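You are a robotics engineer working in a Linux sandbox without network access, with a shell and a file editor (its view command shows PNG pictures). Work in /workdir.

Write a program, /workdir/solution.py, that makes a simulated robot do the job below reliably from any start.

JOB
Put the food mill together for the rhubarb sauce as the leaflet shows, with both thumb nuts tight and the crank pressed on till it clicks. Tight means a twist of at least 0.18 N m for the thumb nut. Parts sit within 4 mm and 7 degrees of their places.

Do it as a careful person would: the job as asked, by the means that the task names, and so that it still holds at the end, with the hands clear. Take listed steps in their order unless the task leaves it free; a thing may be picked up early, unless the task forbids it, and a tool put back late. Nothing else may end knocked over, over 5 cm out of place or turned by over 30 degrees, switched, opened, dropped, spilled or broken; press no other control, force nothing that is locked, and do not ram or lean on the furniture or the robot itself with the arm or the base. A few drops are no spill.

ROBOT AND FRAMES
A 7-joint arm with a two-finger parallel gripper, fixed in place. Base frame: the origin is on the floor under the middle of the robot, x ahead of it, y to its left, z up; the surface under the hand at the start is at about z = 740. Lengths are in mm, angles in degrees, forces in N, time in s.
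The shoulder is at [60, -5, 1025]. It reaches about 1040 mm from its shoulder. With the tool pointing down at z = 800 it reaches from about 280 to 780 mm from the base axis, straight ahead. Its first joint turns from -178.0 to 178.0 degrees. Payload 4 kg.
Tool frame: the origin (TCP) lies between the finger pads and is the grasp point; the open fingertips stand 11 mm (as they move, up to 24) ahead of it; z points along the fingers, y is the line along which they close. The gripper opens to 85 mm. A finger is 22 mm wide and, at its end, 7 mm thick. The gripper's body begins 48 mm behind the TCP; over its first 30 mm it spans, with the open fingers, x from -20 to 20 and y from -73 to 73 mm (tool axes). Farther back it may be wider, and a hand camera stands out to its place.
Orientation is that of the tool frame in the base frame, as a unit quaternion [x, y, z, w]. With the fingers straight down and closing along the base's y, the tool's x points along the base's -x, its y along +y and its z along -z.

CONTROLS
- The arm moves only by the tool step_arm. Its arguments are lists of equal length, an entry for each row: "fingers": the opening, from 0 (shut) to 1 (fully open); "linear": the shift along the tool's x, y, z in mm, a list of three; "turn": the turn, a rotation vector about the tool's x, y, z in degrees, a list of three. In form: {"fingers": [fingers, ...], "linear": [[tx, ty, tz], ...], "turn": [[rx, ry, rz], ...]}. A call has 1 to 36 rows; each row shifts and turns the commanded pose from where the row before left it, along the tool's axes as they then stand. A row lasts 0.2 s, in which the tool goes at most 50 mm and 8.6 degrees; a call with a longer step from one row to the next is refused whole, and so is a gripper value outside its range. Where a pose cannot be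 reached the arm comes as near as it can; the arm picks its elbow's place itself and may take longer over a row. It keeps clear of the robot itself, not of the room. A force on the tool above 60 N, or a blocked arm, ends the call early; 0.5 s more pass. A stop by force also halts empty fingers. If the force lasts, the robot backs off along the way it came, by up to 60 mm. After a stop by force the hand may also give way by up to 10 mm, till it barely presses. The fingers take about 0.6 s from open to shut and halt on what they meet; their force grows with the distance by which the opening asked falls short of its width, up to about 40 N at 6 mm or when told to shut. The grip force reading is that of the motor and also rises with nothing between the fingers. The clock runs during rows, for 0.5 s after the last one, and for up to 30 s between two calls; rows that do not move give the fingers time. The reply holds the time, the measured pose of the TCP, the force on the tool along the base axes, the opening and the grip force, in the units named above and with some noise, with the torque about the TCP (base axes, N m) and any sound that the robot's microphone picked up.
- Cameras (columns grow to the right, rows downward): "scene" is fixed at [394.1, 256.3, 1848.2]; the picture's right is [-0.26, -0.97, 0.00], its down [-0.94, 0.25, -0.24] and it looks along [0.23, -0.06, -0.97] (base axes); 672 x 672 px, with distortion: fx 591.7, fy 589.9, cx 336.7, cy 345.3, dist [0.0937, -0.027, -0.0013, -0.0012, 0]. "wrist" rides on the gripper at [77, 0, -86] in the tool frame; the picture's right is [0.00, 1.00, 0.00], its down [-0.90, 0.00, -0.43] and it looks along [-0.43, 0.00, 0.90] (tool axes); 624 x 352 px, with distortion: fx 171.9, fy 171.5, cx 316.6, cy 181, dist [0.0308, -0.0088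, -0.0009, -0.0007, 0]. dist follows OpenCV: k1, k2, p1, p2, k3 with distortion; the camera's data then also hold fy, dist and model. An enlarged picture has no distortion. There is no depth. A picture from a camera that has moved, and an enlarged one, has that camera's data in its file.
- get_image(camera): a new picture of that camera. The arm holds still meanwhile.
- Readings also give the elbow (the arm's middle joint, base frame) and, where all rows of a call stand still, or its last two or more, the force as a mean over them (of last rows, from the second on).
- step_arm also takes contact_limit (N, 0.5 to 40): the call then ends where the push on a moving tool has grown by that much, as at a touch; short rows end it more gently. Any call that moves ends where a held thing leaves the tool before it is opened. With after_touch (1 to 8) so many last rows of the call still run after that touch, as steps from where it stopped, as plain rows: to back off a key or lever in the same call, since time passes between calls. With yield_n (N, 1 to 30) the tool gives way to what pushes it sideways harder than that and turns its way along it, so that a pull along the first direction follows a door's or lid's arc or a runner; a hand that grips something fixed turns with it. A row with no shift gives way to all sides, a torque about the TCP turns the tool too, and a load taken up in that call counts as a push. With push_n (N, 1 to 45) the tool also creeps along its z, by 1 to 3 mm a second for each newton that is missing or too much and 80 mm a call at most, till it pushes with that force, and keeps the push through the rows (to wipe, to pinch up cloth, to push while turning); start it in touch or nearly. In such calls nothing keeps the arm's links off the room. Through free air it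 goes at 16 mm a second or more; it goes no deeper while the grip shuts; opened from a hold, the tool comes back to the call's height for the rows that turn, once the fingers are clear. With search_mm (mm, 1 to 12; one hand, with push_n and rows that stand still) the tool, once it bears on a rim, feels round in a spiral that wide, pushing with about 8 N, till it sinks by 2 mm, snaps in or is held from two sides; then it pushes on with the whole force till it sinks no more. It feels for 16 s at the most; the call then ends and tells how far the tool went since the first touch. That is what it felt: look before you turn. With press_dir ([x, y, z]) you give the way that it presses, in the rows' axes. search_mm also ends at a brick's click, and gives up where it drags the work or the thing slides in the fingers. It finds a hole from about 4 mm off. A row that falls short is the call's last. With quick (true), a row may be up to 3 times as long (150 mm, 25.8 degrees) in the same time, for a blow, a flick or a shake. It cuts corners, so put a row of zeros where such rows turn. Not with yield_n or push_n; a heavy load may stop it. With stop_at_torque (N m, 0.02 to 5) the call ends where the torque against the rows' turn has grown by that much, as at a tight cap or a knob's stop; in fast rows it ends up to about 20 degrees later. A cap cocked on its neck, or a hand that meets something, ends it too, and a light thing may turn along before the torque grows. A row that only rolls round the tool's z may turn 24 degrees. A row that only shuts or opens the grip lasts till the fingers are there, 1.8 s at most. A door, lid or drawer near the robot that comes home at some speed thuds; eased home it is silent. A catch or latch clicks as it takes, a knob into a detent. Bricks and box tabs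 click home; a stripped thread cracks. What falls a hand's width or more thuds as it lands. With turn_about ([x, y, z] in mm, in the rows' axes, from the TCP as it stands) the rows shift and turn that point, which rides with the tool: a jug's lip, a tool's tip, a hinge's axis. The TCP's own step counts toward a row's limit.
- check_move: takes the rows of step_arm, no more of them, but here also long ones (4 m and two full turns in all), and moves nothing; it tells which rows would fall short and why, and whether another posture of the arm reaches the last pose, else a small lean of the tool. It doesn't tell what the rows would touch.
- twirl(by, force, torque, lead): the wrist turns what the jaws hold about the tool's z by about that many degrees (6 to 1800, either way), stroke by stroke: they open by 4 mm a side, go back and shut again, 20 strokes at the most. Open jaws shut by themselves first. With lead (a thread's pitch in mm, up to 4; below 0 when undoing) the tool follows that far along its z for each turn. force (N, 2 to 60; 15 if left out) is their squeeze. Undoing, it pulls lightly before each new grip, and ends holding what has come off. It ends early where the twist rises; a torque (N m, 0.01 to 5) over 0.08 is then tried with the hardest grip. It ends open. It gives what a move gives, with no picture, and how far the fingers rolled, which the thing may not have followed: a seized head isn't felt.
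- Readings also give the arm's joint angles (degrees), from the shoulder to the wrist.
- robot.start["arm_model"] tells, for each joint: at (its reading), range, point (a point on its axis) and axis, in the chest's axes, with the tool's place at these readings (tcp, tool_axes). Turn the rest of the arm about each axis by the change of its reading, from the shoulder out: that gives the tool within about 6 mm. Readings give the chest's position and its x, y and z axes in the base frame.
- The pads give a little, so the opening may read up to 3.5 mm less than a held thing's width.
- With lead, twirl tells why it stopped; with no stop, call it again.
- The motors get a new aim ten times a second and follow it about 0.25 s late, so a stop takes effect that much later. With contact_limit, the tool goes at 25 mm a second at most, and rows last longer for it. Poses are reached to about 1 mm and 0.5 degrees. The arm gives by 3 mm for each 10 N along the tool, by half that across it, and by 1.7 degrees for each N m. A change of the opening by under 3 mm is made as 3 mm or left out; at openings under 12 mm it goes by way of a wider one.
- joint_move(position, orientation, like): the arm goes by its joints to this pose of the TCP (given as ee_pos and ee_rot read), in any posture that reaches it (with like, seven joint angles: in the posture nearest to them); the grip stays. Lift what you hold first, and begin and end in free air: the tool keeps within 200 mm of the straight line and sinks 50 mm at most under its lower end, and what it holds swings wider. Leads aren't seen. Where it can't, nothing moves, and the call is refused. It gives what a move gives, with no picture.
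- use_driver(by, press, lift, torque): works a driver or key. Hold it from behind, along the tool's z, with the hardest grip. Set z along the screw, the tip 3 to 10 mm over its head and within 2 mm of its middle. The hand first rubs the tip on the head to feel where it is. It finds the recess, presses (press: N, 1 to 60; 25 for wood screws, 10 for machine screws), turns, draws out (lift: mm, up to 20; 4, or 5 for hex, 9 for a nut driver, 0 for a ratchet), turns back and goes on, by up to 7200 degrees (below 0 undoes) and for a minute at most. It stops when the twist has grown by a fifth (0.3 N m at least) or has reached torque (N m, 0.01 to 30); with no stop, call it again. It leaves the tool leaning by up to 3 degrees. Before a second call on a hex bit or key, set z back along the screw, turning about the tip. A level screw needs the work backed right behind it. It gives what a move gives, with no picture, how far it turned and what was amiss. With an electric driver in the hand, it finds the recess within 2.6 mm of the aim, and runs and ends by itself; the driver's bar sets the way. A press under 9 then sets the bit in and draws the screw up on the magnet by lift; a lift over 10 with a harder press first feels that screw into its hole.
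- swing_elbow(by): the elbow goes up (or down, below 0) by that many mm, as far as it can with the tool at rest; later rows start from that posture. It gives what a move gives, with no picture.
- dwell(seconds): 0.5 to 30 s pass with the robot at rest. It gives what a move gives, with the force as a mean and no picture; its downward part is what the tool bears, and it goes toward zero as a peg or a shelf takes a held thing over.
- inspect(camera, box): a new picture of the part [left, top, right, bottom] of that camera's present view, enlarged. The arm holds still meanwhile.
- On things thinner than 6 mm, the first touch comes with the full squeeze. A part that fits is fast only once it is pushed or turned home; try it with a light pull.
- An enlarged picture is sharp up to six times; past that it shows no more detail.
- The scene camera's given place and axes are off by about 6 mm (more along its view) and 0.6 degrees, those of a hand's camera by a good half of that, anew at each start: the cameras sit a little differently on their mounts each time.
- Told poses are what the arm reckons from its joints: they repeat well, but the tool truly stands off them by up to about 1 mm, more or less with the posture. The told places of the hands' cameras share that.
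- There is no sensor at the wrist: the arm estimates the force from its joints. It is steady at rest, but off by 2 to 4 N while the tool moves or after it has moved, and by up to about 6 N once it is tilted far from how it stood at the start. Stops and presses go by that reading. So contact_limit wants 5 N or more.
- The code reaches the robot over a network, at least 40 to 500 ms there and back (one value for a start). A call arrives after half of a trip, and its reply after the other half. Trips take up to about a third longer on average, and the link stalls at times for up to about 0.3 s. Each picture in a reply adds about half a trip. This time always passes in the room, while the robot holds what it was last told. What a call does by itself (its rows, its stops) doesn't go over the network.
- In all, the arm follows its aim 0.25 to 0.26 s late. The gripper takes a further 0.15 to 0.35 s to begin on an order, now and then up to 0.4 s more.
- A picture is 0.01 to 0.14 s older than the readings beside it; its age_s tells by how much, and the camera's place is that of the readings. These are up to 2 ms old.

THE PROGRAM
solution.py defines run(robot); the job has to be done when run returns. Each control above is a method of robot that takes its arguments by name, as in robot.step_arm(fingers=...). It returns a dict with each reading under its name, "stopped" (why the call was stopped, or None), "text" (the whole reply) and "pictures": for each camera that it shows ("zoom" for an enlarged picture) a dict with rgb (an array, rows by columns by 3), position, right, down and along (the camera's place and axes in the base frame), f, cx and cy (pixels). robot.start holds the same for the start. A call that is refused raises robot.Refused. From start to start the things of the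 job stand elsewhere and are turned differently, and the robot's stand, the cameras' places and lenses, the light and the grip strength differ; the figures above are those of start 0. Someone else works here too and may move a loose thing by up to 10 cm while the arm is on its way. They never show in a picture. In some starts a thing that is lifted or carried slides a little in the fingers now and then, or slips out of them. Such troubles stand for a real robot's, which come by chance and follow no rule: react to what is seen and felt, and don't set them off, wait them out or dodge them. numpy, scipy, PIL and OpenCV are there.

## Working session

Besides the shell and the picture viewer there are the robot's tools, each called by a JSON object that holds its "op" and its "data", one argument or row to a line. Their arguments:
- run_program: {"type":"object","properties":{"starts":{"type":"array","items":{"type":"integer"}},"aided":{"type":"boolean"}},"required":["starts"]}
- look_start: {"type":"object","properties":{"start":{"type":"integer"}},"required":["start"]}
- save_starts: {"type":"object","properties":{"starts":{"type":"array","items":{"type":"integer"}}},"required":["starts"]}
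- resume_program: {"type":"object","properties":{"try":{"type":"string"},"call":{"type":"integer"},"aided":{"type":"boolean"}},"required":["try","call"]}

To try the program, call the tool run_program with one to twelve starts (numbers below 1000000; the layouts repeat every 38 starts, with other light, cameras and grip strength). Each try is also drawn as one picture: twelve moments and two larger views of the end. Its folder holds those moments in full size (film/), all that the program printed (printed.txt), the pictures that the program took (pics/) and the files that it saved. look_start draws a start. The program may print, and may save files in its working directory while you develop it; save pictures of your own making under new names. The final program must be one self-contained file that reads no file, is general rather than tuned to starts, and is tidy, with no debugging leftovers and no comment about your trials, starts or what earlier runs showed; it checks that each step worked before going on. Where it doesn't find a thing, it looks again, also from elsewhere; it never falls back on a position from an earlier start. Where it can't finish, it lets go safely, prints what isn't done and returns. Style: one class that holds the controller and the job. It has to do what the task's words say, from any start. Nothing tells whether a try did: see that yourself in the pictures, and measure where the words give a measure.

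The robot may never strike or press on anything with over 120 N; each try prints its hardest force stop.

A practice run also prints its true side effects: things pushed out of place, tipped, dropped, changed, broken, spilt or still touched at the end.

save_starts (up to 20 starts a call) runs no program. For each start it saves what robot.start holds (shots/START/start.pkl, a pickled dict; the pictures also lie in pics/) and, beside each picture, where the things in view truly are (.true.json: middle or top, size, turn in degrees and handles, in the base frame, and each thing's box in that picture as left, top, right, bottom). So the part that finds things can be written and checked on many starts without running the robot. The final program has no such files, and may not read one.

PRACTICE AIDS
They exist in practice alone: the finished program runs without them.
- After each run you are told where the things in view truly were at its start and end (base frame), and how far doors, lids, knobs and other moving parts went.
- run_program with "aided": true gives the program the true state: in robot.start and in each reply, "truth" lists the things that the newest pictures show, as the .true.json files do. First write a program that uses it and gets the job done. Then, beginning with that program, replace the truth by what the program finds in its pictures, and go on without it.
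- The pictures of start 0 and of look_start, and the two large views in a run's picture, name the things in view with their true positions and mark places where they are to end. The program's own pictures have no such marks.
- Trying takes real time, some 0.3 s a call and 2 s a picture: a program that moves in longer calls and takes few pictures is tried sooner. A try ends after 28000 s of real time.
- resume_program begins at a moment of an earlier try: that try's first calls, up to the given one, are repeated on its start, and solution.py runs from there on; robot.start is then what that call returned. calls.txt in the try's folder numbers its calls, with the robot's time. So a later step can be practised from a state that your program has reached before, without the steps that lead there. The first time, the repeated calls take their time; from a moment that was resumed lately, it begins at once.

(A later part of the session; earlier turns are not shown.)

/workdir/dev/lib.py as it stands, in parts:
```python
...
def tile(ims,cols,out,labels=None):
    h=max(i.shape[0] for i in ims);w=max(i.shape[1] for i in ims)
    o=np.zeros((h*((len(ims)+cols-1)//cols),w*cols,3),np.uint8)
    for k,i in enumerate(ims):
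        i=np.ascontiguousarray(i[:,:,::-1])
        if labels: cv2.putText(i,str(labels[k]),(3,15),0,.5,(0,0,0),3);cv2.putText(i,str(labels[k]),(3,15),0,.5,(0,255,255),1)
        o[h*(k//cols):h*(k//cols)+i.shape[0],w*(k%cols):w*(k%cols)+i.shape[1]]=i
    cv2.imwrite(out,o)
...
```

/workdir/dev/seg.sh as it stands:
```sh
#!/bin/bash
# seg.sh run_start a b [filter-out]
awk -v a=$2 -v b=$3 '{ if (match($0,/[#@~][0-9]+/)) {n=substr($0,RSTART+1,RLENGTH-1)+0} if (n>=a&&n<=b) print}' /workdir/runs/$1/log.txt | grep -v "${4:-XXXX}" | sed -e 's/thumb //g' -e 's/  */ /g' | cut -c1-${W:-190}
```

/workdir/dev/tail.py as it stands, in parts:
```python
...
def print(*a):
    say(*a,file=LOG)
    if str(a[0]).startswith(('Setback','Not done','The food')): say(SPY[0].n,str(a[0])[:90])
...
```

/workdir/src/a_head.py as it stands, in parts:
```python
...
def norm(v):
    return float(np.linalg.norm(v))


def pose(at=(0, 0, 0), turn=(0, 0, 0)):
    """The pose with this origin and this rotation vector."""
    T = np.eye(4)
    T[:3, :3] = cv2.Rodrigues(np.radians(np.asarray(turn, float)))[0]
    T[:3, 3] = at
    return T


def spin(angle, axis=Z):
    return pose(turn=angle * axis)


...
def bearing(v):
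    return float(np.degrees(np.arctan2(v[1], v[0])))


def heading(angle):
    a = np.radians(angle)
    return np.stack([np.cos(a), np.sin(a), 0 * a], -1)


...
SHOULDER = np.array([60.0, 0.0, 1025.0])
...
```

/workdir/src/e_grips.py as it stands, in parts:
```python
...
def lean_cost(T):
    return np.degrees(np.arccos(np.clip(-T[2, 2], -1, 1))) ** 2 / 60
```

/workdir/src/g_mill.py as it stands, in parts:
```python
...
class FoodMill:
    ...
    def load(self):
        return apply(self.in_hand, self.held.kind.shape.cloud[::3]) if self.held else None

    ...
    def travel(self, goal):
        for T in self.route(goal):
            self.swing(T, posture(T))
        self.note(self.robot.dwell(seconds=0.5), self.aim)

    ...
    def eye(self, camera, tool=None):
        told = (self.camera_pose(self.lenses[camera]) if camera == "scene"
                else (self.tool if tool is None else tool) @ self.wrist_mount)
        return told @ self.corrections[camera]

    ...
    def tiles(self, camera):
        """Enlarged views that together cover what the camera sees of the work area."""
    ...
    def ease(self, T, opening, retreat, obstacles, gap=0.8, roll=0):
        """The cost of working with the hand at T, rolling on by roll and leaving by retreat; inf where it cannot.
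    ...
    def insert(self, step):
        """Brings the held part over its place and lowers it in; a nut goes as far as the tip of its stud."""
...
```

```bash
cd /workdir && python - <<'E'
exec(open('dev/lib.py').read())
ims=[cv2.imread(f'runs/026_start92/v/1053_measure_crank{i}.jpg')[:,:,::-1] for i in (0,1)]
tile(ims,2,'t.png')
E
grep -n "measure crank" runs/026_start92/log.txt | tail -12 | cut -c1-170; grep "survey" runs/026_start92/log.txt | tail -18 | sed 's/stand.*419\] t0;//' | cut -c1-150
```

```text
717:@848 measure crank share 0.80 at [ 649.3 -173.5  759.1] tilt 81.5 yaw -2.6 moved [2.4 2. ]  err [ 0.3 -1.5 -0.9] ttilt 81 tyaw -2
747:@899 measure crank share 0.86 at [666.7 -66.2 759.3] tilt 79.8 yaw -133.3 moved [3.1 1.7]  err [ 0.7 -1.2 -0.7] ttilt 81 tyaw -133
777:@949 measure crank share 0.83 at [510.  -42.4 759. ] tilt 162.2 yaw -17.1 moved [2.8 8.9]  err [ 0.  -1.4  0. ] ttilt 162 tyaw -17
801:@975 measure crank share 0.79 at [ 610.1 -110.2  758.3] tilt 162.5 yaw 159.3 moved [22.3 71.6]  err [ 0.1 -1.2 -0.7] ttilt 162 tyaw 160
828:@1004 measure crank share 0.79 at [ 606.  -133.7  758.8] tilt 80.9 yaw 170.9 moved [20.4 33.3]  err [ 0.  -0.7 -1.2] ttilt 81 tyaw 171
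857:@1053 measure crank share 0.40 at [715.5  86.3 754.5] tilt 95.0 yaw 147.9 moved [  6.6 120.5]  err [ 24.5   6.3 -30.5] ttilt 127 tyaw -68
893:@1179 measure crank share 0.47 at [701.4  87.1 758.5] tilt 134.9 yaw -73.9 moved [  6.4 194.6]  err [ 10.4   7.1 -26.5] ttilt 127 tyaw -68
@933 survey  crank 0.97 [508 -40] t170;
@1036 survey  crank 0.50 [716  79] t160;
@1077 survey 
@1093 survey 
@1110 survey 
@1128 survey 
@1140 survey 
@1170 survey  crank 0.51 [718  75] t94;
@1203 survey 
@1219 survey 
@1236 survey 
@1254 survey 
@1266 survey 
@1296 survey stand 0.86 [666 143] t0; leaflet 0.93 [851 156] t1; board 0.95 [ 600 -122] t0; board 0.79 [611 420] t0;
@1312 survey stand 0.86 [666 143] t0; leaflet 0.93 [851 156] t1; board 0.95 [ 600 -122] t0; board 0.79 [611 420] t0;
@1329 survey stand 0.86 [666 143] t0; leaflet 0.93 [851 156] t1; board 0.95 [ 600 -122] t0; board 0.79 [611 420] t0;
@1347 survey stand 0.86 [666 143] t0; leaflet 0.93 [851 156] t1; board 0.95 [ 600 -122] t0; board 0.79 [611 420] t0;
@1359 survey stand 0.86 [666 143] t0; leaflet 0.93 [851 156] t1; board 0.95 [ 600 -122] t0; board 0.79 [611 420] t0;
```

View /workdir/t.png

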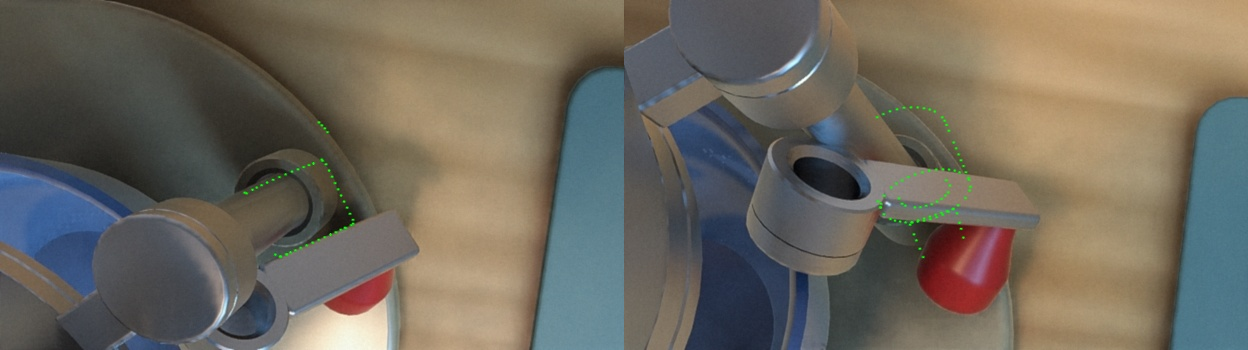

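```bash
cd /workdir && head -5 runs/026_start85/calls.txt | cut -c1-400; grep -o "row 16: the ar[^\"]*" -r runs/026_start85/*.txt | head -2; python - <<'E'
exec(open('dev/lib.py').read())
for f in sorted(glob.glob('shots/*/start.pkl'),key=lambda f:int(f.split('/')[1])):
    d=pickle.load(open(f,'rb')); p=d['pictures']['scene']
    print(f.split('/')[1],np.round(p['position']),'bearing',round(bearing(np.array(p['position'])-SHOULDER)),'chest',d['chest position'],'ee',d['ee_pos'])
for f in sorted(glob.glob('runs/02[056]_start*')):
    s=sorted(glob.glob(f+'/v/*tiles.pkl'))
    if s: t=pickle.load(open(s[0],'rb'))[0]; print(f[-2:],t.T[:3,3].round(),end='; ')
E
```

```text
1 2.7 s joint_move
2 5.5 s joint_move
3 22.3 s step_arm
4 24.0 s step_arm
5 27.9 s step_arm
runs/026_start85/log.txt:row 16: the ar
0 [ 394.  256. 1848.] bearing 37 chest [0.0, 0.1, 1024.7] ee [437.8, -142.4, 1072.5]
1 [ 312.  269. 1809.] bearing 47 chest [0.1, -0.2, 1024.8] ee [483.5, -164.7, 1001.9]
2 [ 271.  515. 2142.] bearing 68 chest [0.2, 0.1, 1024.6] ee [431.6, -273.5, 1077.8]
3 [ 248.  218. 1772.] bearing 49 chest [-0.2, -0.0, 1024.8] ee [508.6, -192.1, 1034.0]
4 [ 229.  455. 1806.] bearing 70 chest [0.1, -0.0, 1024.8] ee [271.0, 333.9, 1023.1]
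5 [ 363.  -31. 1839.] bearing -6 chest [0.1, 0.0, 1024.8] ee [360.8, 285.1, 999.6]
6 [ 286.  485. 2094.] bearing 65 chest [-0.2, 0.3, 1024.8] ee [477.5, -137.3, 995.5]
7 [ 256.  -19. 1797.] bearing -6 chest [-0.0, -0.0, 1024.8] ee [348.4, 280.4, 1062.7]
8 [ 466.   26. 1820.] bearing 4 chest [0.0, -0.0, 1024.9] ee [459.2, -25.2, 1044.7]
9 [ -34.  918. 1775.] bearing 96 chest [0.1, 0.0, 1024.9] ee [477.4, -51.7, 1030.6]
10 [ 464.  363. 1831.] bearing 42 chest [-0.1, -0.1, 1024.8] ee [482.5, 140.5, 1014.1]
11 [ 240.  343. 1814.] bearing 62 chest [0.1, 0.1, 1024.8] ee [523.4, -146.0, 1032.0]
12 [ 391.   61. 1815.] bearing 10 chest [-0.1, -0.0, 1024.8] ee [487.9, -239.1, 1010.4]
13 [ 314.  503. 2110.] bearing 63 chest [0.1, 0.1, 1024.7] ee [456.7, -56.6, 1057.1]
14 [ 280.  257. 1811.] bearing 49 chest [0.0, 0.0, 1024.9] ee [413.0, -216.4, 1089.8]
15 [ 229.   15. 2151.] bearing 5 chest [0.1, 0.1, 1024.9] ee [493.1, 72.2, 1020.7]
16 [ 378. -104. 1790.] bearing -18 chest [0.1, 0.1, 1024.6] ee [364.7, 280.1, 1077.0]
17 [ 216. -164. 2128.] bearing -47 chest [-0.1, 0.1, 1024.7] ee [315.1, 299.8, 989.6]
18 [ 278. -181. 1751.] bearing -40 chest [-0.1, 0.0, 1024.8] ee [352.8, -294.8, 1044.3]
19 [ 408.  152. 1828.] bearing 24 chest [0.1, 0.0, 1024.8] ee [422.0, 182.8, 1056.8]
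38 [ 245. -157. 2125.]; 44 [ 392. -446. 1666.]; 45 [ 194.  490. 2113.]; 49 [ 263. -336. 1661.]; 50 [ 439. -286. 1686.]; 51 [ 382.  231. 1811.]; 52 [ 297. 1114. 1775.]; 53 [ 234.  872. 1438.]; 54 [ 193.  462. 2113.]; 55 [ 135.  395. 2155.]; 56 [ 284.  271. 1775.]; 57 [ 340. -106. 1834.]; 76 [ 278.  -99. 2150.]; 77 [ 472.  466. 1819.]; 78 [ 326.  845. 1516.]; 79 [ 311.  181. 1840.]; 80 [ 225. -315. 1595.]; 81 [ -69.  827. 1869.]; 82 [ 361.   -8. 1817.]; 83 [ 376.  274. 1837.]; 84 [ 455.  -84. 1800.]; 85 [-106.  611. 1433.]; 86 [ 370.   72. 1811.]; 87 [ 248.  266. 1826.]; 56 [ 284.  271. 1775.]; 79 [ 311.  181. 1840.]; 88 [ 255. -310. 1606.]; 89 [ 452.  250. 1822.]; 90 [ 256.  922. 1422.]; 91 [ 287.  401. 1782.]; 92 [ 291.   -7. 1841.]; 93 [ 118.   80. 2152.]; 94 [ 152.  166. 2119.]; 95 [  56. -288. 1502.]; 
```

View /workdir/runs/026_start85/film.png

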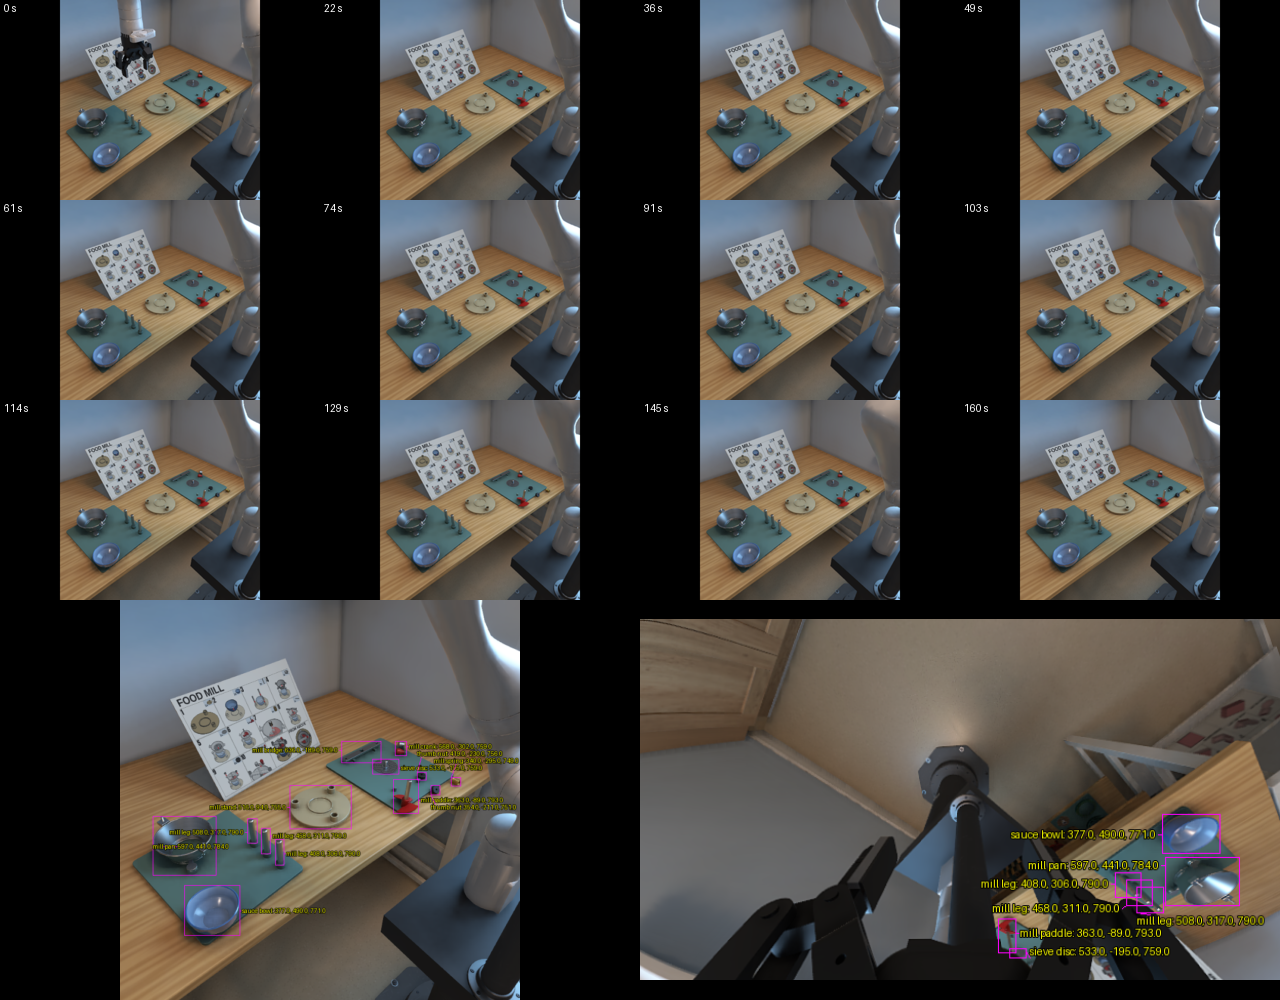

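```bash
cd /workdir && python - <<'E'
import sys; sys.path.insert(0,'/workdir/dev'); from ed import Ed
with Ed('src/g_mill.py') as e:
    e('to the left, and further back than that camera."""','to the left, unless that camera looks from there."""')
    e('''        side = np.clip(bearing(self.eye("scene")[:3, 3] - SHOULDER) + 25, 95, 140)
        self.travel(pose(SHOULDER + 340 * heading(side) + 35 * Z, side * Z) @ spin(180, X))''',
'''        x, y = self.eye("scene")[:2, 3]
        side, radius = (-45, 220) if x < 80 and y > 300 else (90, 340)
        self.travel(pose(SHOULDER + radius * heading(side) + 35 * Z, side * Z) @ spin(180, X))''')
    e('''        """The (cost, index) of the goal at which a part in the hold G is most easily set down and twisted."""
        best = (np.inf, None)
        for i, goal in enumerate(goals):
            cost = lean_cost(goal @ G)
            for twist in twists:
                if cost < best[0] - 1:
                    cost = max(cost, self.ease(goal @ spin(-twist) @ G, width + 12, rise * Z, obstacles,
                                               roll=1.3 * max(twists) - 1.25 * twist))
''','''        """The (cost, index) of the goal at which a part in the hold G is most easily set down and twisted;
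        the further from the first goal, the dearer."""
        best = (np.inf, None)
        for i, goal in enumerate(goals):
            detour = norm((goal - goals[0])[:3, 3]) // 100 * 10
            cost = detour + lean_cost(goal @ G)
            for twist in twists:
                if cost < best[0] - 1:
                    cost = max(cost, detour + self.ease(goal @ spin(-twist) @ G, width + 12, rise * Z, obstacles,
                                                        roll=1.3 * max(twists) - 1.25 * twist))
''')
    e('''"""Points on the boards that are well away from edges and other things."""''','''"""Points on the boards that are well away from edges and other things, and near the part if may be."""''')
    e("axis=1) / 20)","axis=1) / 6)")
E
W=175 dev/seg.sh 026_start89 695 745 " swing \| set_fingers "; echo; W=175 dev/seg.sh 026_start89 845 905 " swing \| set_fingers "
```

```text
 #697 reach_for t1278 p[496.7,-197.9,775.9] F[0.2,1.9,0.6] w38.4 g0.0 q[-27,43,-4,99,4,38,31] cont=9
@698 pre nut share 0.88 at [ 497.2 -197.2 755.6] tilt 0.0 yaw -90.2 moved [0.5 0. ] err [ 0.2 -0.2 -0.4] ttilt 0 tyaw 121
 #699 rise t1282 p[497.2,-197.8,807.9] F[0.6,1.9,-1.2] w23.9 g40.5 q[-27,40,-4,98,4,43,32]
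@700 hold nut share 0.88 at [ 497.8 -197.7 787.3] tilt 0.1 yaw -79.3 moved [0.3 0. ] err [-0.2 0.3 0.3] ttilt 0 tyaw 124
 in hand vs plan [ 0.64 -0.02 0.27 0.1 0.25 -0.15] pitch 0 bite 6 lean 0
@706 mill bridge share 0.78 at [518.1 139.9 885.3] tilt 0.0 yaw 130.3 moved [0.9 0.2] err [-0.9 -0.1 -0.7] ttilt 0 tyaw -50
@707 hold nut share 0.90 at [566.9 83.1 925. ] tilt 0.3 yaw -94.2 moved [0.1 0. ] err [-0.1 0.1 -0. ] ttilt 0 tyaw 109
 in hand vs plan [ 0.64 -0.03 0.2 0.1 0.27 -0.16] pitch 0 bite 6 lean 0
 #708 insert t1295 p[565.7,83.5,940.3] F[0.1,1.2,0.3] w23.7 g41.2 q[10,33,2,82,-1,66,-14]
 #709 insert t1296 p[565.8,83.6,928.7] F[1.2,0.6,1.3] w23.7 g41.0 q[10,33,2,83,-1,64,-13] cont=8
 #710 catch_stud t1299 p[566.6,83.7,927.7] F[0.6,0.6,-0.4] w23.7 g40.8 q[10,34,2,83,-1,64,-13]
 #711 catch_stud t1302 p[566.3,83.5,927.0] F[-0.9,0.9,0.6] w23.7 g41.1 q[10,34,2,83,-1,64,-13]
 #712 catch_stud t1304 p[566.3,83.8,926.1] F[0.8,1.6,-0.1] w23.9 g40.9 q[10,34,2,83,-1,64,-13]
 #713 catch_stud t1307 p[566.5,83.3,925.4] F[0.2,1.4,1.2] w23.9 g40.5 q[10,34,2,83,-1,64,-13]
 #714 catch_stud t1310 p[566.7,83.1,925.4] F[-1.1,0.7,2.4] w23.9 g40.7 q[10,34,2,83,-1,64,-13]
 #715 catch_stud t1312 p[567.0,82.9,925.3] F[0.2,1.3,3.7] w23.9 g40.8 q[10,34,2,83,-1,64,-13]
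 #716 catch_stud t1314 p[566.3,83.1,925.1] F[0.2,1.2,2.8] w23.9 g40.7 q[10,34,2,83,-1,64,-13]
@717 hold nut share 0.80 at [566.9 83. 907.9] tilt 0.2 yaw -94.8 moved [3.3 0. ] err [2.9 0. 2.9] ttilt 2 tyaw 106
 in hand vs plan [ 0.64 -0.02 -3.11 0.1 0.27 -0.15] pitch 0 bite 6 lean 0
 #718 twist t1317 p[566.6,83.6,925.2] F[1.4,2.4,5.1] w23.9 g40.8 q[24,34,24,84,-15,65,-91]
 #720 twist t1322 p[565.8,83.0,923.5] F[0.3,0.8,0.2] w36.8 g0.1 q[10,34,2,83,-1,64,-14]
 #721 rise t1324 p[565.7,82.8,956.0] F[-0.7,1.9,-0.7] w36.8 g0.2 q[10,32,2,80,-1,68,-14]
 ~724 truth new nut [549.0, -39.0, 760.0] 57.0 90
@727 measure nut share 0.19 at [564.9 83.2 904.1] tilt 1.5 yaw -94.7 moved [1.5 1.5] err [ 93.9 -112.8 7.1] ttilt 0 tyaw -99
@727 measure nut share 0.38 at [564.1 106.7 904.2] tilt 80.2 yaw 45.6 moved [23.3 80.2] err [ 93.1 -89.3 7.2] ttilt 0 tyaw -99
@735 measure bridge share 0.83 at [519.1 139. 885.3] tilt 0.0 yaw 130.8 moved [1.4 0.5] err [ 0.1 -0. -0.7] ttilt 0 tyaw -49
@735 measure paddle share 0.95 at [518.5 139.6 877.4] tilt 0.0 yaw -48.6 moved [1.7 0.1] err [ 0.5 -0.4 0.4] ttilt 0 tyaw -49
@741 measure nut share 0.31 at [569.9 81.1 905.6] tilt 12.7 yaw -94.9 moved [ 3.9 12.7] err [ 98.9 -114.9 8.6] ttilt 0 tyaw -99
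@741 measure nut share 0.43 at [568.5 78.3 901.5] tilt 79.2 yaw 31.9 moved [ 8.7 34.3] err [ 97.5 -117.7 4.5] ttilt 0 tyaw -99
Setback: the nut does not sit in its place
 #742 rise t1358 p[486.6,65.6,1014.7] F[0.0,1.6,-0.9] w36.8 g0.1 q[6,9,-2,105,0,51,45]
== begin 10 nut call 742 rt 1363 cpu 69

 #847 reach_for t1549 p[491.4,437.2,775.9] F[1.6,1.7,0.5] w38.4 g0.1 q[48,56,4,67,-4,57,-123] cont=9
 #850 reach_for t1554 p[491.5,437.2,776.3] F[0.8,1.5,0.7] w38.0 g0.1 q[45,56,0,67,1,57,-104] cont=9
 #853 reach_for t1559 p[490.5,436.5,774.8] F[0.6,1.3,0.5] w38.4 g0.0 q[48,56,6,67,-6,57,-133] cont=9
@854 pre nut share 0.87 at [491.5 437.3 755.5] tilt 0.0 yaw -159.5 moved [0.4 0. ] err [ 0.5 0.3 -0.5] ttilt 0 tyaw -143
 #855 rise t1562 p[491.6,437.4,808.3] F[-0.1,1.6,0.0] w25.3 g40.7 q[49,54,7,66,-6,61,-133]
@856 hold nut share 0.88 at [491.6 438.3 785.5] tilt 0.0 yaw 178.2 moved [3.5 0. ] err [-0.4 1.3 -1.5] ttilt 0 tyaw -143
 in hand vs plan [-0.86 0.04 2.46 -0.16 0.01 0.04] pitch 0 bite 6 lean 0
@864 mill bridge share 0.80 at [518.2 139. 885.5] tilt 0.0 yaw 130.7 moved [0.7 0.1] err [-0.8 -0. -0.5] ttilt 0 tyaw -49
@865 hold nut share 0.92 at [567.3 83.4 925.2] tilt 0.1 yaw -94.5 moved [0.3 0. ] err [-1.7 0.4 -1.8] ttilt 0 tyaw -56
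 in hand vs plan [-0.86 0.04 2.74 -0.17 0.02 0.01] pitch 0 bite 6 lean 0
 #866 insert t1579 p[567.2,83.5,942.2] F[0.5,2.1,1.3] w25.3 g40.5 q[9,33,0,81,0,66,-14]
 #867 insert t1580 p[567.1,83.4,931.4] F[0.8,1.9,2.1] w25.3 g40.9 q[9,33,0,82,0,64,-14] cont=8
 #868 catch_stud t1583 p[567.8,82.9,930.2] F[-0.3,2.1,1.3] w25.3 g40.7 q[9,33,0,82,0,64,-13]
 #869 catch_stud t1586 p[568.2,82.2,929.4] F[-0.4,1.2,0.6] w25.3 g41.0 q[9,34,0,82,0,64,-13]
 #870 catch_stud t1588 p[568.8,82.7,928.5] F[0.0,1.1,-0.1] w25.3 g40.5 q[9,34,0,82,0,64,-13]
 #871 catch_stud t1591 p[568.4,82.6,928.0] F[0.1,1.8,0.5] w25.3 g40.9 q[9,34,0,82,0,64,-13]
 #872 catch_stud t1593 p[569.1,81.9,926.7] F[-0.9,2.0,1.8] w25.3 g40.8 q[9,34,0,82,0,64,-13]
 #873 catch_stud t1596 p[568.3,82.6,926.3] F[1.2,1.1,-0.2] w24.8 g40.5 q[9,34,0,83,0,64,-13]
 #874 catch_stud t1599 p[568.9,81.4,926.2] F[-0.3,2.4,3.7] w24.8 g40.7 q[9,34,0,82,0,64,-13]
 #875 catch_stud t1601 p[568.6,81.8,923.8] F[-0.6,1.9,1.4] w24.8 g40.6 q[9,34,0,83,0,63,-13]
 #876 catch_stud t1604 p[569.3,82.0,923.6] F[0.3,0.7,0.0] w24.8 g40.8 q[9,34,0,83,0,63,-13]
 #877 catch_stud t1606 p[568.7,81.7,922.8] F[-0.2,0.2,3.4] w24.8 g41.2 q[9,34,0,83,0,63,-13]
Setback: the nut did not go in
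 #878 rise t1608 p[569.8,81.5,954.6] F[0.8,0.8,-0.2] w24.8 g41.1 q[9,32,0,80,0,68,-13]
== begin 10 nut call 878 rt 1579 cpu 83
@888 measure bridge share 0.89 at [517.6 140. 885.3] tilt 0.0 yaw 130.4 moved [1.2 0.2] err [ 0.6 0. -0.7] ttilt 0 tyaw -50
@888 measure paddle share 0.93 at [517.6 139.7 877.4] tilt 0.0 yaw -49.2 moved [1. 0.3] err [ 0.6 -0.3 0.4] ttilt 0 tyaw -49
@892 mill bridge share 0.86 at [516.8 140.1 885.5] tilt 0.0 yaw 130.3 moved [0.8 0.1] err [-0.2 0.1 -0.5] ttilt 0 tyaw -50
@893 hold nut share 0.37 at [565.6 83.5 925.3] tilt 0.2 yaw 25.2 moved [0.1 0. ] err [-2.4 4.5 -1.7] ttilt 5 tyaw 45
 in hand vs plan [-0.86 0.04 2.74 -0.17 0.02 0.01] pitch 0 bite 6 lean 0
@899 hold nut share 0.33 at [ 603. -124.5 790. ] tilt 0.1 yaw 0.0 moved [0.4 0. ] err [ 0. 4.5 -2. ] ttilt 5 tyaw 20
 in hand vs plan [-0.86 0.04 2.74 -0.17 0.02 0.01] pitch 0 bite 6 lean 0
 #900 set_down t1649 p[603.1,-123.4,779.2] F[-0.1,2.7,0.0] w23.9 g40.9 q[-12,50,2,82,-2,49,104] cont=7
 #902 rise t1652 p[602.6,-123.6,811.3] F[1.1,1.7,0.0] w36.8 g0.0 q[-12,47,2,80,-1,53,104]
Setback: the nut slid in the fingers on its way
 #903 rise t1654 p[602.5,-123.5,844.1] F[1.5,2.2,0.6] w36.8 g0.1 q[-12,44,1,79,-1,57,104]
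== begin 10 nut call 903 rt 1627 cpu 84
```

```bash
cd /workdir && W=175 dev/seg.sh 026_start91 612 690 " swing \| set_fingers "; grep -h "measure thumb nut" runs/026_*/log.txt | awk '{print $6}' | sort | head -5 | tr '\n' ' '
```

```text
 #614 reach_for t959 p[457.1,447.9,775.2] F[0.6,-1.9,0.9] w36.7 g0.0 q[48,55,0,71,0,54,-47] cont=9
 #617 reach_for t963 p[457.1,448.3,774.9] F[0.6,-2.2,0.5] w38.4 g0.1 q[46,55,-5,71,5,55,-29] cont=9
@618 pre nut share 0.86 at [457. 447.8 755.2] tilt 0.0 yaw -89.4 moved [0.3 0. ] err [-1. -0.2 -0.8] ttilt 0 tyaw 177
 #619 rise t966 p[457.0,447.5,807.8] F[-1.2,-2.7,0.4] w24.0 g35.6 q[46,52,-5,70,5,58,-29]
@620 hold nut share 0.87 at [456.7 447.4 787.1] tilt 0.1 yaw -67.5 moved [1. 0.] err [-0.3 -0.6 0.1] ttilt 0 tyaw 178
 in hand vs plan [-0.25 -0.03 0.42 0.11 0.05 0.33] pitch 0 bite 6 lean 0
@630 mill bridge share 0.89 at [571.1 136.9 886. ] tilt 0.0 yaw 63.0 moved [1.4 0. ] err [-0.9 0.9 0. ] ttilt 0 tyaw -117
@631 hold nut share 0.89 at [537.5 70.8 924.7] tilt 0.1 yaw -102.0 moved [0.1 0. ] err [-0.5 0.8 -0.3] ttilt 0 tyaw 144
 in hand vs plan [-0.25 -0.02 0.29 0.11 0.06 0.32] pitch 0 bite 6 lean 0
 #632 insert t982 p[538.3,70.4,938.6] F[1.0,-2.6,-0.6] w24.0 g35.8 q[8,29,0,88,0,63,-20]
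 #633 insert t983 p[537.5,71.0,928.0] F[1.8,-2.1,0.7] w24.0 g36.2 q[8,30,0,89,0,61,-20] cont=8
 #634 catch_stud t986 p[538.8,70.5,927.3] F[2.2,-2.4,0.3] w24.0 g35.5 q[8,30,0,89,0,61,-20]
 #635 catch_stud t988 p[538.5,70.7,926.2] F[2.0,-1.7,1.0] w24.0 g35.9 q[8,30,0,89,0,61,-20]
 #636 catch_stud t991 p[538.8,70.7,925.4] F[0.9,-2.6,1.6] w24.0 g36.3 q[8,30,0,89,0,61,-20]
 #637 catch_stud t993 p[538.7,70.9,924.0] F[0.2,-1.2,0.5] w24.0 g35.9 q[8,30,0,89,0,60,-20]
 #638 catch_stud t996 p[538.5,70.9,923.7] F[0.3,-0.8,0.2] w24.0 g35.5 q[8,30,0,90,0,60,-20]
 #639 catch_stud t998 p[538.6,71.0,922.6] F[1.9,-2.1,1.0] w24.0 g35.9 q[8,30,0,90,0,60,-20]
 #640 catch_stud t1000 p[538.8,70.9,922.5] F[-0.2,-0.6,3.4] w24.0 g36.2 q[8,30,0,90,0,60,-20]
 #641 catch_stud t1003 p[538.5,70.2,922.0] F[0.0,-1.1,3.4] w24.0 g35.8 q[8,30,0,90,0,60,-20]
 #642 catch_stud t1005 p[538.4,70.4,921.4] F[1.8,-2.0,3.0] w24.0 g35.6 q[8,30,0,90,0,60,-20]
 #643 catch_stud t1008 p[538.9,69.9,920.5] F[1.6,-2.8,5.0] w24.0 g35.9 q[8,30,0,90,0,60,-20]
 #644 catch_stud t1010 p[538.8,69.8,920.2] F[0.9,-2.4,5.3] w24.0 g35.5 q[8,30,0,90,0,60,-20]
 #645 catch_stud t1012 p[539.0,70.0,919.6] F[1.0,-1.5,6.0] w24.0 g35.3 q[8,30,0,90,0,60,-20]
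Setback: the nut did not go in
 #646 rise t1014 p[539.2,71.1,949.5] F[1.4,-1.5,-1.4] w24.0 g35.5 q[8,28,0,87,0,64,-20]
== begin 9 nut call 646 rt 1033 cpu 88
@656 measure bridge share 0.88 at [571.5 133.5 884.6] tilt 0.0 yaw 63.3 moved [3.4 0.3] err [-0.5 -0.5 -1.4] ttilt 0 tyaw -117
@656 measure paddle share 0.91 at [571.6 133.9 877.2] tilt 0.0 yaw 66.5 moved [1.8 3.3] err [-0.4 -0.1 0.2] ttilt 0 tyaw 67
@662 mill bridge share 0.75 at [571.3 133.8 886.1] tilt 0.0 yaw 63.3 moved [1.5 0. ] err [-0.7 -0.2 0.1] ttilt 0 tyaw -117
@663 hold nut share 0.82 at [537.8 67.2 922.6] tilt 0.1 yaw 18.2 moved [1.9 0. ] err [-0.2 -0.8 -1.4] ttilt 2 tyaw -93
 in hand vs plan [-0.25 -0.03 2.18 0.12 0.08 0.33] pitch 0 bite 6 lean 0
 #664 insert t1036 p[538.6,67.8,941.1] F[0.3,-2.3,-0.2] w24.0 g35.6 q[9,29,1,88,0,63,101]
 #665 insert t1038 p[537.8,68.3,930.2] F[0.0,-2.0,1.9] w24.0 g35.5 q[9,30,1,89,0,61,101] cont=8
 #666 catch_stud t1040 p[538.6,67.6,929.6] F[0.7,-2.0,0.5] w24.0 g36.4 q[9,30,1,89,0,61,101]
 #667 catch_stud t1043 p[538.9,68.0,928.4] F[0.4,-2.2,0.3] w24.0 g35.8 q[9,30,1,89,0,61,101]
 #668 catch_stud t1045 p[538.3,67.7,927.8] F[1.2,-2.7,1.7] w24.0 g36.0 q[8,30,1,89,0,61,101]
 #669 catch_stud t1048 p[539.0,68.1,926.2] F[1.0,-0.8,-1.2] w23.5 g35.1 q[8,30,1,90,0,60,101]
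 #670 catch_stud t1050 p[538.8,67.7,925.9] F[1.2,-2.5,-0.7] w23.5 g35.5 q[8,30,1,90,0,60,101]
 #671 catch_stud t1052 p[538.8,67.9,925.2] F[0.9,-2.1,0.1] w23.5 g35.9 q[8,30,1,90,0,60,101]
 #672 catch_stud t1055 p[538.8,68.1,924.8] F[0.7,-1.5,2.2] w23.5 g36.1 q[8,30,0,90,0,60,101]
 #673 catch_stud t1057 p[538.6,67.9,924.7] F[0.6,-0.5,3.9] w23.5 g35.2 q[8,30,0,90,0,60,101]
 #674 catch_stud t1060 p[538.1,67.8,924.4] F[0.3,-1.0,5.1] w23.5 g35.9 q[8,30,0,90,0,60,101]
 #675 catch_stud t1061 p[538.1,67.8,924.4] F[0.1,-1.1,5.0] w23.5 g36.0 q[8,30,0,90,0,60,101]
@676 hold nut share 0.82 at [538.2 67.6 902.1] tilt 0.1 yaw 18.2 moved [0.1 0. ] err [ 0.2 -0.4 -0.9] ttilt 0 tyaw -93
 in hand vs plan [-0.24 -0.02 2.04 0.12 0.1 0.32] pitch 0 bite 6 lean 0
 #677 twist t1064 p[537.6,67.6,924.1] F[0.7,-0.4,4.3] w23.5 g36.2 q[23,31,23,90,-13,62,23]
 #679 twist t1068 p[537.0,67.7,922.1] F[0.6,-1.9,-1.1] w36.7 g0.0 q[8,30,0,90,0,60,101]
 #680 rise t1070 p[536.8,67.9,954.4] F[1.7,-2.3,-1.4] w36.7 g0.1 q[8,28,0,87,0,65,101]
@686 measure nut share 0.89 at [538. 68.5 903.6] tilt 1.4 yaw 16.1 moved [1.4 1.4] err [-0. 0.5 0.6] ttilt 0 tyaw 177
 #690 reach_for t1089 p[538.0,68.5,916.9] F[1.7,-2.6,-0.1] w36.7 g0.0 q[7,30,-2,90,1,59,141] cont=9
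0.19 0.31 0.38 0.43 0.78 
```

```bash
cd /workdir && cat dev/helix.py; python dev/helix.py 026 | cut -c1-230
```

```text
import re,glob,sys
for f in sorted(glob.glob(f'runs/{sys.argv[1]}_start*/log.txt')):
    seq=[];prev=None
    for l in open(f):
        m=re.match(r'  #(\d+) (\w+) t\d+ p\[(.*?)\] F\[(.*?)\]',l)
        if not m: continue
        z,F=float(m[3].split(',')[2]),float(m[4].split(',')[2])
        if m[2]=='catch_stud':
            if not seq: seq=[prev]
            seq.append((z,F))
        else:
            if seq: print(f[14:-8],m[1],' '.join(f'{a-seq[-1][0]:.1f}/{b-seq[0][1]:.0f}' for a,b in seq).replace('-0.0','0').replace('0.0','0').replace('/-0','/0'),'|',m[2][:5],f'{z-seq[-1][0]:.1f}/{F-seq[0][1]:.0f}')
            seq=[];prev=(z,F)
56 611 4.2/0 3.9/0 3.4/0 2.2/0 2.1/-3 1.4/-1 0.5/0 0.3/0 0.2/3 0/3 | twist 0.2/2
56 765 4.0/0 3.4/-2 3.0/0 1.9/0 0.2/-2 0/1 -0.1/4 0/4 | twist -0.4/3
79 503 4.1/0 2.7/2 2.3/1 1.4/1 0.5/1 -0.1/0 -0.2/4 -0.2/6 0/6 | twist -0.2/4
79 654 4.2/0 3.4/0 2.9/0 2.6/-1 1.9/-1 0.8/-3 0.8/-2 0.6/-1 0.1/2 0/2 0/4 0/3 | twist -0.3/2
88 500 5.2/0 4.4/0 4.2/0 3.8/-1 3.0/0 2.2/-1 1.8/0 0.3/-1 0.1/0 0/0 0/1 -0.1/2 0/2 | twist -0.3/2
88 659 5.8/0 5.0/-2 3.6/-2 3.1/-2 2.0/0 0.2/-4 0.1/-1 0.1/2 0/2 | twist -0.2/1
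89 546 4.8/0 4.3/-1 3.5/0 2.9/-1 1.3/0 0.2/-3 0/-1 -0.1/2 0/2 | twist -0.4/0
89 718 3.6/0 2.6/-2 1.9/-1 1.0/-1 0.3/0 0.3/1 0.2/2 0/1 | twist 0.1/4
89 878 8.6/0 7.4/-1 6.6/-2 5.7/-2 5.2/-2 3.9/0 3.5/-2 3.4/2 1.0/-1 0.8/-2 0/1 | rise 31.8/-2
89 946 5.3/0 3.7/-1 3.7/0 3.0/0 2.0/0 0/-1 0/0 0.2/3 0/2 | twist -0.3/3
90 540 5.6/0 4.7/-1 4.3/0 3.2/0 1.8/-3 1.1/-2 0.6/-1 0.3/1 0.3/3 0/3 | twist -0.1/1
90 688 4.6/0 4.7/-1 3.0/-2 1.5/-1 1.2/-2 0.2/-2 0.2/-1 0.1/1 0/3 0/3 | twist -0.3/3
91 646 8.4/0 7.7/0 6.6/0 5.8/1 4.4/0 4.1/0 3.0/0 2.9/3 2.4/3 1.8/2 0.9/4 0.6/5 0/5 | rise 29.9/-2
91 677 5.8/0 5.2/-1 4.0/-2 3.4/0 1.8/-3 1.5/-3 0.8/-2 0.4/0 0.3/2 0/3 0/3 | twist -0.3/2
91 828 1.2/0 0/-1 0/1 -0.1/2 -0.2/5 0/4 | twist -0.9/5
92 575 3.5/0 2.6/-1 2.4/0 2.0/1 1.5/-2 -0.5/-4 -0.2/1 -0.3/1 0/0 | twist -0.8/-3
92 736 1.9/0 1.6/2 1.7/0 0.3/-2 0.3/0 0.3/-1 0.2/4 0/3 | twist 0.3/1
93 529 4.2/0 3.2/1 1.9/-2 2.0/-1 0/0 0.1/-1 -0.1/3 0/3 | twist -0.2/4
93 694 3.5/0 3.0/-1 2.5/-2 0.5/0 0.5/-2 0.2/-1 0/1 0/3 0/3 | twist 0.2/3
94 544 4.3/0 4.1/0 3.5/-2 1.5/-3 1.0/-1 0.6/0 0.1/1 0.2/3 0/4 | twist -0.2/2
94 687 3.1/0 3.1/2 2.1/0 0.4/1 0.4/3 0.1/3 0.1/5 0/4 | twist -0.8/2
95 505 0.9/0 0.5/-1 0.3/0 0.1/0 0/1 -0.1/4 0/3 | twist -0.1/4
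95 740 5.0/0 4.1/-1 2.8/0 2.4/0 1.5/-1 0/0 0.1/2 0.1/2 0.1/4 0/4 | twist -0.3/4
```

```bash
cd /workdir && python - <<'E'
import re,glob
for f in sorted(glob.glob('runs/02[56]_start*/log.txt')):
    L=open(f).read().split('\n'); pre=None
    for i,l in enumerate(L):
        m=re.match(r'@(\d+) hold thumb nut share (\S+) at \[(.*?)\] .* moved \[(.*?)\] +err \[(.*?)\] ttilt (\S+)',l)
        if not m: continue
        ih=re.search(r'\[(.*?)\] (.*)',L[i+1])
        if 'catch_stud' in L[i-1]:
            w=re.search(r' w(\S+)',L[i-1])[1]
            print(f[5:16],m[1],'pre err',' '.join(pre[0][5].split()),'z',pre[1][1].split()[2],'| share',m[2],'z',m[3].split()[2],'moved',m[4].split()[0],'err',' '.join(m[5].split()),'tt',m[6],'z',ih[1].split()[2],'w',w,ih[2])
        pre=(m,ih)
E
```

```text
025_start76 507 pre err -0.3 0.5 0.1 z 0.74 | share 0.83 z 903.7 moved 0.7 err 0.4 0.2 0.7 tt 1 z 0.03 w 23.6 pitch 25 bite 4 lean 26
025_start76 733 pre err -0.5 0.7 -0.1 z -0.36 | share 0.87 z 902.8 moved 1.1 err -0.1 0.6 -0.2 tt 0 z 0.72 w 23.6 pitch 0 bite 6 lean 0
025_start77 484 pre err 0.4 0.3 0. z -0.14 | share 0.91 z 903.3 moved 0. err 0.4 0.3 0.3 tt 0 z -0.18 w 23.7 pitch 0 bite 6 lean 0
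025_start77 515 pre err -0.4 0.6 -0. z -0.29 | share 0.82 z 904.5 moved 1.3 err -0.5 1.2 0.5 tt 0 z -1.63 w 23.7 pitch 0 bite 6 lean 0
025_start77 673 pre err 0.5 0.7 -0.6 z 0.41 | share 0.81 z 905.2 moved 1.1 err 1.7 0.2 2.2 tt 0 z -0.66 w 23.7 pitch 0 bite 6 lean 0
025_start78 526 pre err -0.2 0.3 0. z 0.87 | share 0.84 z 903.1 moved 0.1 err 0.3 -0. 0.1 tt 0 z 0.76 w 23.7 pitch 0 bite 6 lean 0
025_start78 690 pre err 0.3 0.2 0.3 z -0. | share 0.91 z 904.4 moved 0.9 err 0.6 0.8 1.4 tt 0 z -0.87 w 23.9 pitch 10 bite 2 lean 10
025_start79 491 pre err -0.1 0.4 1. z -0.86 | share 0.77 z 905.4 moved 1.1 err -0.3 1.5 2.4 tt 0 z -2.01 w 23.6 pitch 0 bite 6 lean 0
025_start80 471 pre err 0.7 -0. 1.2 z -1.32 | share 0.85 z 904.4 moved 0. err 1.1 0.2 1.4 tt 0 z -1.37 w 23.7 pitch 0 bite 6 lean 0
025_start80 627 pre err -0.7 -0.4 -0.3 z 0.76 | share 0.83 z 905.2 moved 1.5 err 1.3 0.4 2.2 tt 0 z -0.79 w 24.1 pitch 0 bite 6 lean 0
025_start81 483 pre err -0.7 0. -0.8 z 0.57 | share 0.86 z 902.3 moved 0.2 err -0.4 -0.2 -0.7 tt 0 z 0.32 w 23.7 pitch 0 bite 6 lean 0
025_start81 648 pre err -0. -0.1 0.6 z 0.94 | share 0.70 z 903.8 moved 0.2 err -0.1 -0.1 0.8 tt 0 z 1.17 w 23.9 pitch -40 bite 6 lean 40
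025_start81 696 pre err 0.1 0.2 -0.7 z 2.02 | share 0.73 z 903.1 moved 1.3 err 2.1 -0.6 -0.9 tt 2 z 3.3 w 23.9 pitch -40 bite 6 lean 40
025_start81 798 pre err 0. -0.4 -2.9 z 4.2 | share 0.82 z 901.3 moved 0.4 err -0.3 -0.2 -2.7 tt 1 z 3.82 w 23.7 pitch 40 bite 2 lean 40
025_start81 868 pre err -0.8 -0.3 -0.3 z -0.98 | share 0.90 z 902.1 moved 1.3 err 0.1 -0.4 -0.9 tt 0 z 0.26 w 23.7 pitch 10 bite 6 lean 10
025_start82 491 pre err -0.5 0.3 -0.1 z 0.03 | share 0.84 z 904.5 moved 0.1 err -0.7 0.4 1.5 tt 0 z 0.13 w 23.5 pitch -5 bite 2 lean 5
025_start82 645 pre err 0.3 0. 0.3 z -1. | share 0.86 z 903.3 moved 0.1 err 0.2 0.5 0.3 tt 0 z -1.14 w 23.5 pitch 0 bite 6 lean 0
025_start83 583 pre err -0.1 0.1 -0.9 z 1.9 | share 0.79 z 901.6 moved 0.4 err 0.2 0.2 -1.4 tt 1 z 1.53 w 25.6 pitch 0 bite 6 lean 1
025_start83 731 pre err -0.7 0. -0.7 z -2.19 | share 0.88 z 902.1 moved 0.1 err -0.2 -0.3 -0.9 tt 0 z -2.34 w 23.7 pitch 0 bite 6 lean 0
025_start84 583 pre err -0.5 0.5 -0.1 z -0.35 | share 0.88 z 903.2 moved 0.7 err -0.3 0.5 0.2 tt 0 z 0.32 w 23.9 pitch 10 bite 6 lean 10
025_start84 738 pre err 0.6 0.1 0.2 z -3.22 | share 0.81 z 903.8 moved 0.5 err 0.3 0.2 0.8 tt 1 z -2.68 w 23.6 pitch 5 bite 6 lean 5
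025_start86 506 pre err -0.3 0.2 0.6 z 0.16 | share 0.88 z 904. moved 3.2 err 0.6 0.3 1. tt 0 z -3. w 23.7 pitch 20 bite 6 lean 20
025_start86 535 pre err 0.8 1.3 1.2 z -7.04 | share 0.86 z 904.3 moved 0.3 err 0.5 1.2 1.3 tt 0 z -6.79 w 23.7 pitch 20 bite 6 lean 20
025_start86 729 pre err 0.6 0.2 1. z -0.82 | share 0.71 z 905.7 moved 1. err 2.4 0.6 2.7 tt 0 z -1.86 w 23.7 pitch 0 bite 6 lean 0
025_start87 491 pre err -0.5 -0.4 -0.5 z 0.09 | share 0.78 z 901.4 moved 1.2 err 0.3 -0.8 -1.6 tt 0 z 1.25 w 23.6 pitch 0 bite 6 lean 0
025_start87 645 pre err -1.4 2.2 0.7 z -1.17 | share 0.78 z 904.9 moved 0.4 err -0.9 1.9 0.9 tt 0 z -0.75 w 23.6 pitch -20 bite 4 lean 20
026_start56 610 pre err -0.8 -0.7 -1.4 z 0.21 | share 0.72 z 902.7 moved 1.1 err -2.2 -0. -1.3 tt 5 z 1.33 w 24.0 pitch -5 bite 2 lean 5
026_start56 764 pre err 0.4 0. -0.2 z -0.28 | share 0.84 z 904.7 moved 1.1 err 1.6 -0.5 0.7 tt 0 z -1.36 w 23.6 pitch 0 bite 6 lean 0
026_start79 502 pre err 0.6 -0.4 0.4 z 0.06 | share 0.79 z 904.3 moved 0.1 err 0.5 0.5 1.3 tt 0 z 0.01 w 23.6 pitch 0 bite 6 lean 0
026_start79 653 pre err 1.1 0. 0.9 z -0.43 | share 0.86 z 903.9 moved 0.5 err 0. -0.2 0.9 tt 0 z 0.03 w 23.6 pitch -5 bite 6 lean 5
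026_start88 499 pre err 0.3 -0.1 -1.6 z 0.51 | share 0.81 z 900.2 moved 3. err 1.1 -3.2 -3.8 tt 0 z 3.53 w 23.4 pitch -5 bite 6 lean 5
026_start88 658 pre err -0.2 -0.8 -1.1 z 0.13 | share 0.69 z 906.8 moved 3.7 err -1.2 2.9 3.8 tt 0 z -3.6 w 24.5 pitch 0 bite 6 lean 0
026_start89 545 pre err -0.4 -0.5 -0.2 z 0.47 | share 0.91 z 903. moved 0.2 err 0.5 0.2 0. tt 0 z 0.28 w 25.5 pitch 0 bite 6 lean 0
026_start89 717 pre err -0.1 0.1 -0. z 0.2 | share 0.80 z 907.9 moved 3.3 err 2.9 0. 2.9 tt 2 z -3.11 w 23.9 pitch 0 bite 6 lean 0
026_start89 945 pre err 0.4 -0. 0. z 0.19 | share 0.88 z 903.5 moved 0.5 err -0.1 -0.4 0.5 tt 0 z -0.33 w 23.7 pitch 0 bite 6 lean 0
026_start90 539 pre err -0.3 -0.4 0. z 0.67 | share 0.85 z 902.7 moved 0.4 err 0.1 0.1 -0.3 tt 0 z 1.08 w 23.6 pitch 0 bite 6 lean 0
026_start90 687 pre err 0.1 0.1 0.6 z 0.06 | share 0.91 z 902.6 moved 1.1 err -0.5 -0.7 -0.4 tt 0 z 1.15 w 23.6 pitch 0 bite 6 lean 0
026_start91 676 pre err -0.2 -0.8 -1.4 z 2.18 | share 0.82 z 902.1 moved 0.1 err 0.2 -0.4 -0.9 tt 0 z 2.04 w 23.5 pitch 0 bite 6 lean 0
026_start92 574 pre err 0.3 -1.2 -1.1 z 0.27 | share 0.79 z 905.1 moved 1.5 err 1.8 0.6 1.1 tt 1 z -1.21 w 23.6 pitch 5 bite 6 lean 5
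026_start92 735 pre err 1. 0.4 0. z 0.17 | share 0.89 z 902.3 moved 2.8 err 0.9 -0.6 -0.7 tt 1 z 2.95 w 23.6 pitch 5 bite 6 lean 5
026_start93 528 pre err 0.7 1.6 0.5 z 0.31 | share 0.87 z 904. moved 0.1 err 0.4 1.2 1. tt 0 z 0.41 w 25.7 pitch 0 bite 6 lean 0
026_start93 693 pre err 1. 1.7 0.3 z -1.27 | share 0.74 z 899.5 moved 4.9 err -4.8 0.1 -3.5 tt 0 z 3.64 w 23.8 pitch -10 bite 6 lean 10
026_start94 543 pre err 1.1 -0.5 -0.6 z 0.06 | share 0.82 z 903.5 moved 0.5 err 1.2 0. 0.5 tt 0 z -0.42 w 23.7 pitch 0 bite 6 lean 0
026_start94 686 pre err 1.3 -0.3 -0.3 z 0.46 | share 0.82 z 900.8 moved 3.3 err -1.9 -0.6 -4.2 tt 3 z 3.64 w 24.1 pitch 0 bite 6 lean 0
026_start95 504 pre err 0.6 1. 3. z -0.65 | share 0.90 z 906.1 moved 1. err 0.7 0.7 2.1 tt 5 z 0.35 w 24.0 pitch -5 bite 6 lean 5
026_start95 739 pre err -1. 0.3 0.1 z 0.36 | share 0.82 z 903.8 moved 0. err -1. 0. 0.8 tt 0 z 0.39 w 24.0 pitch 0 bite 6 lean 0
```

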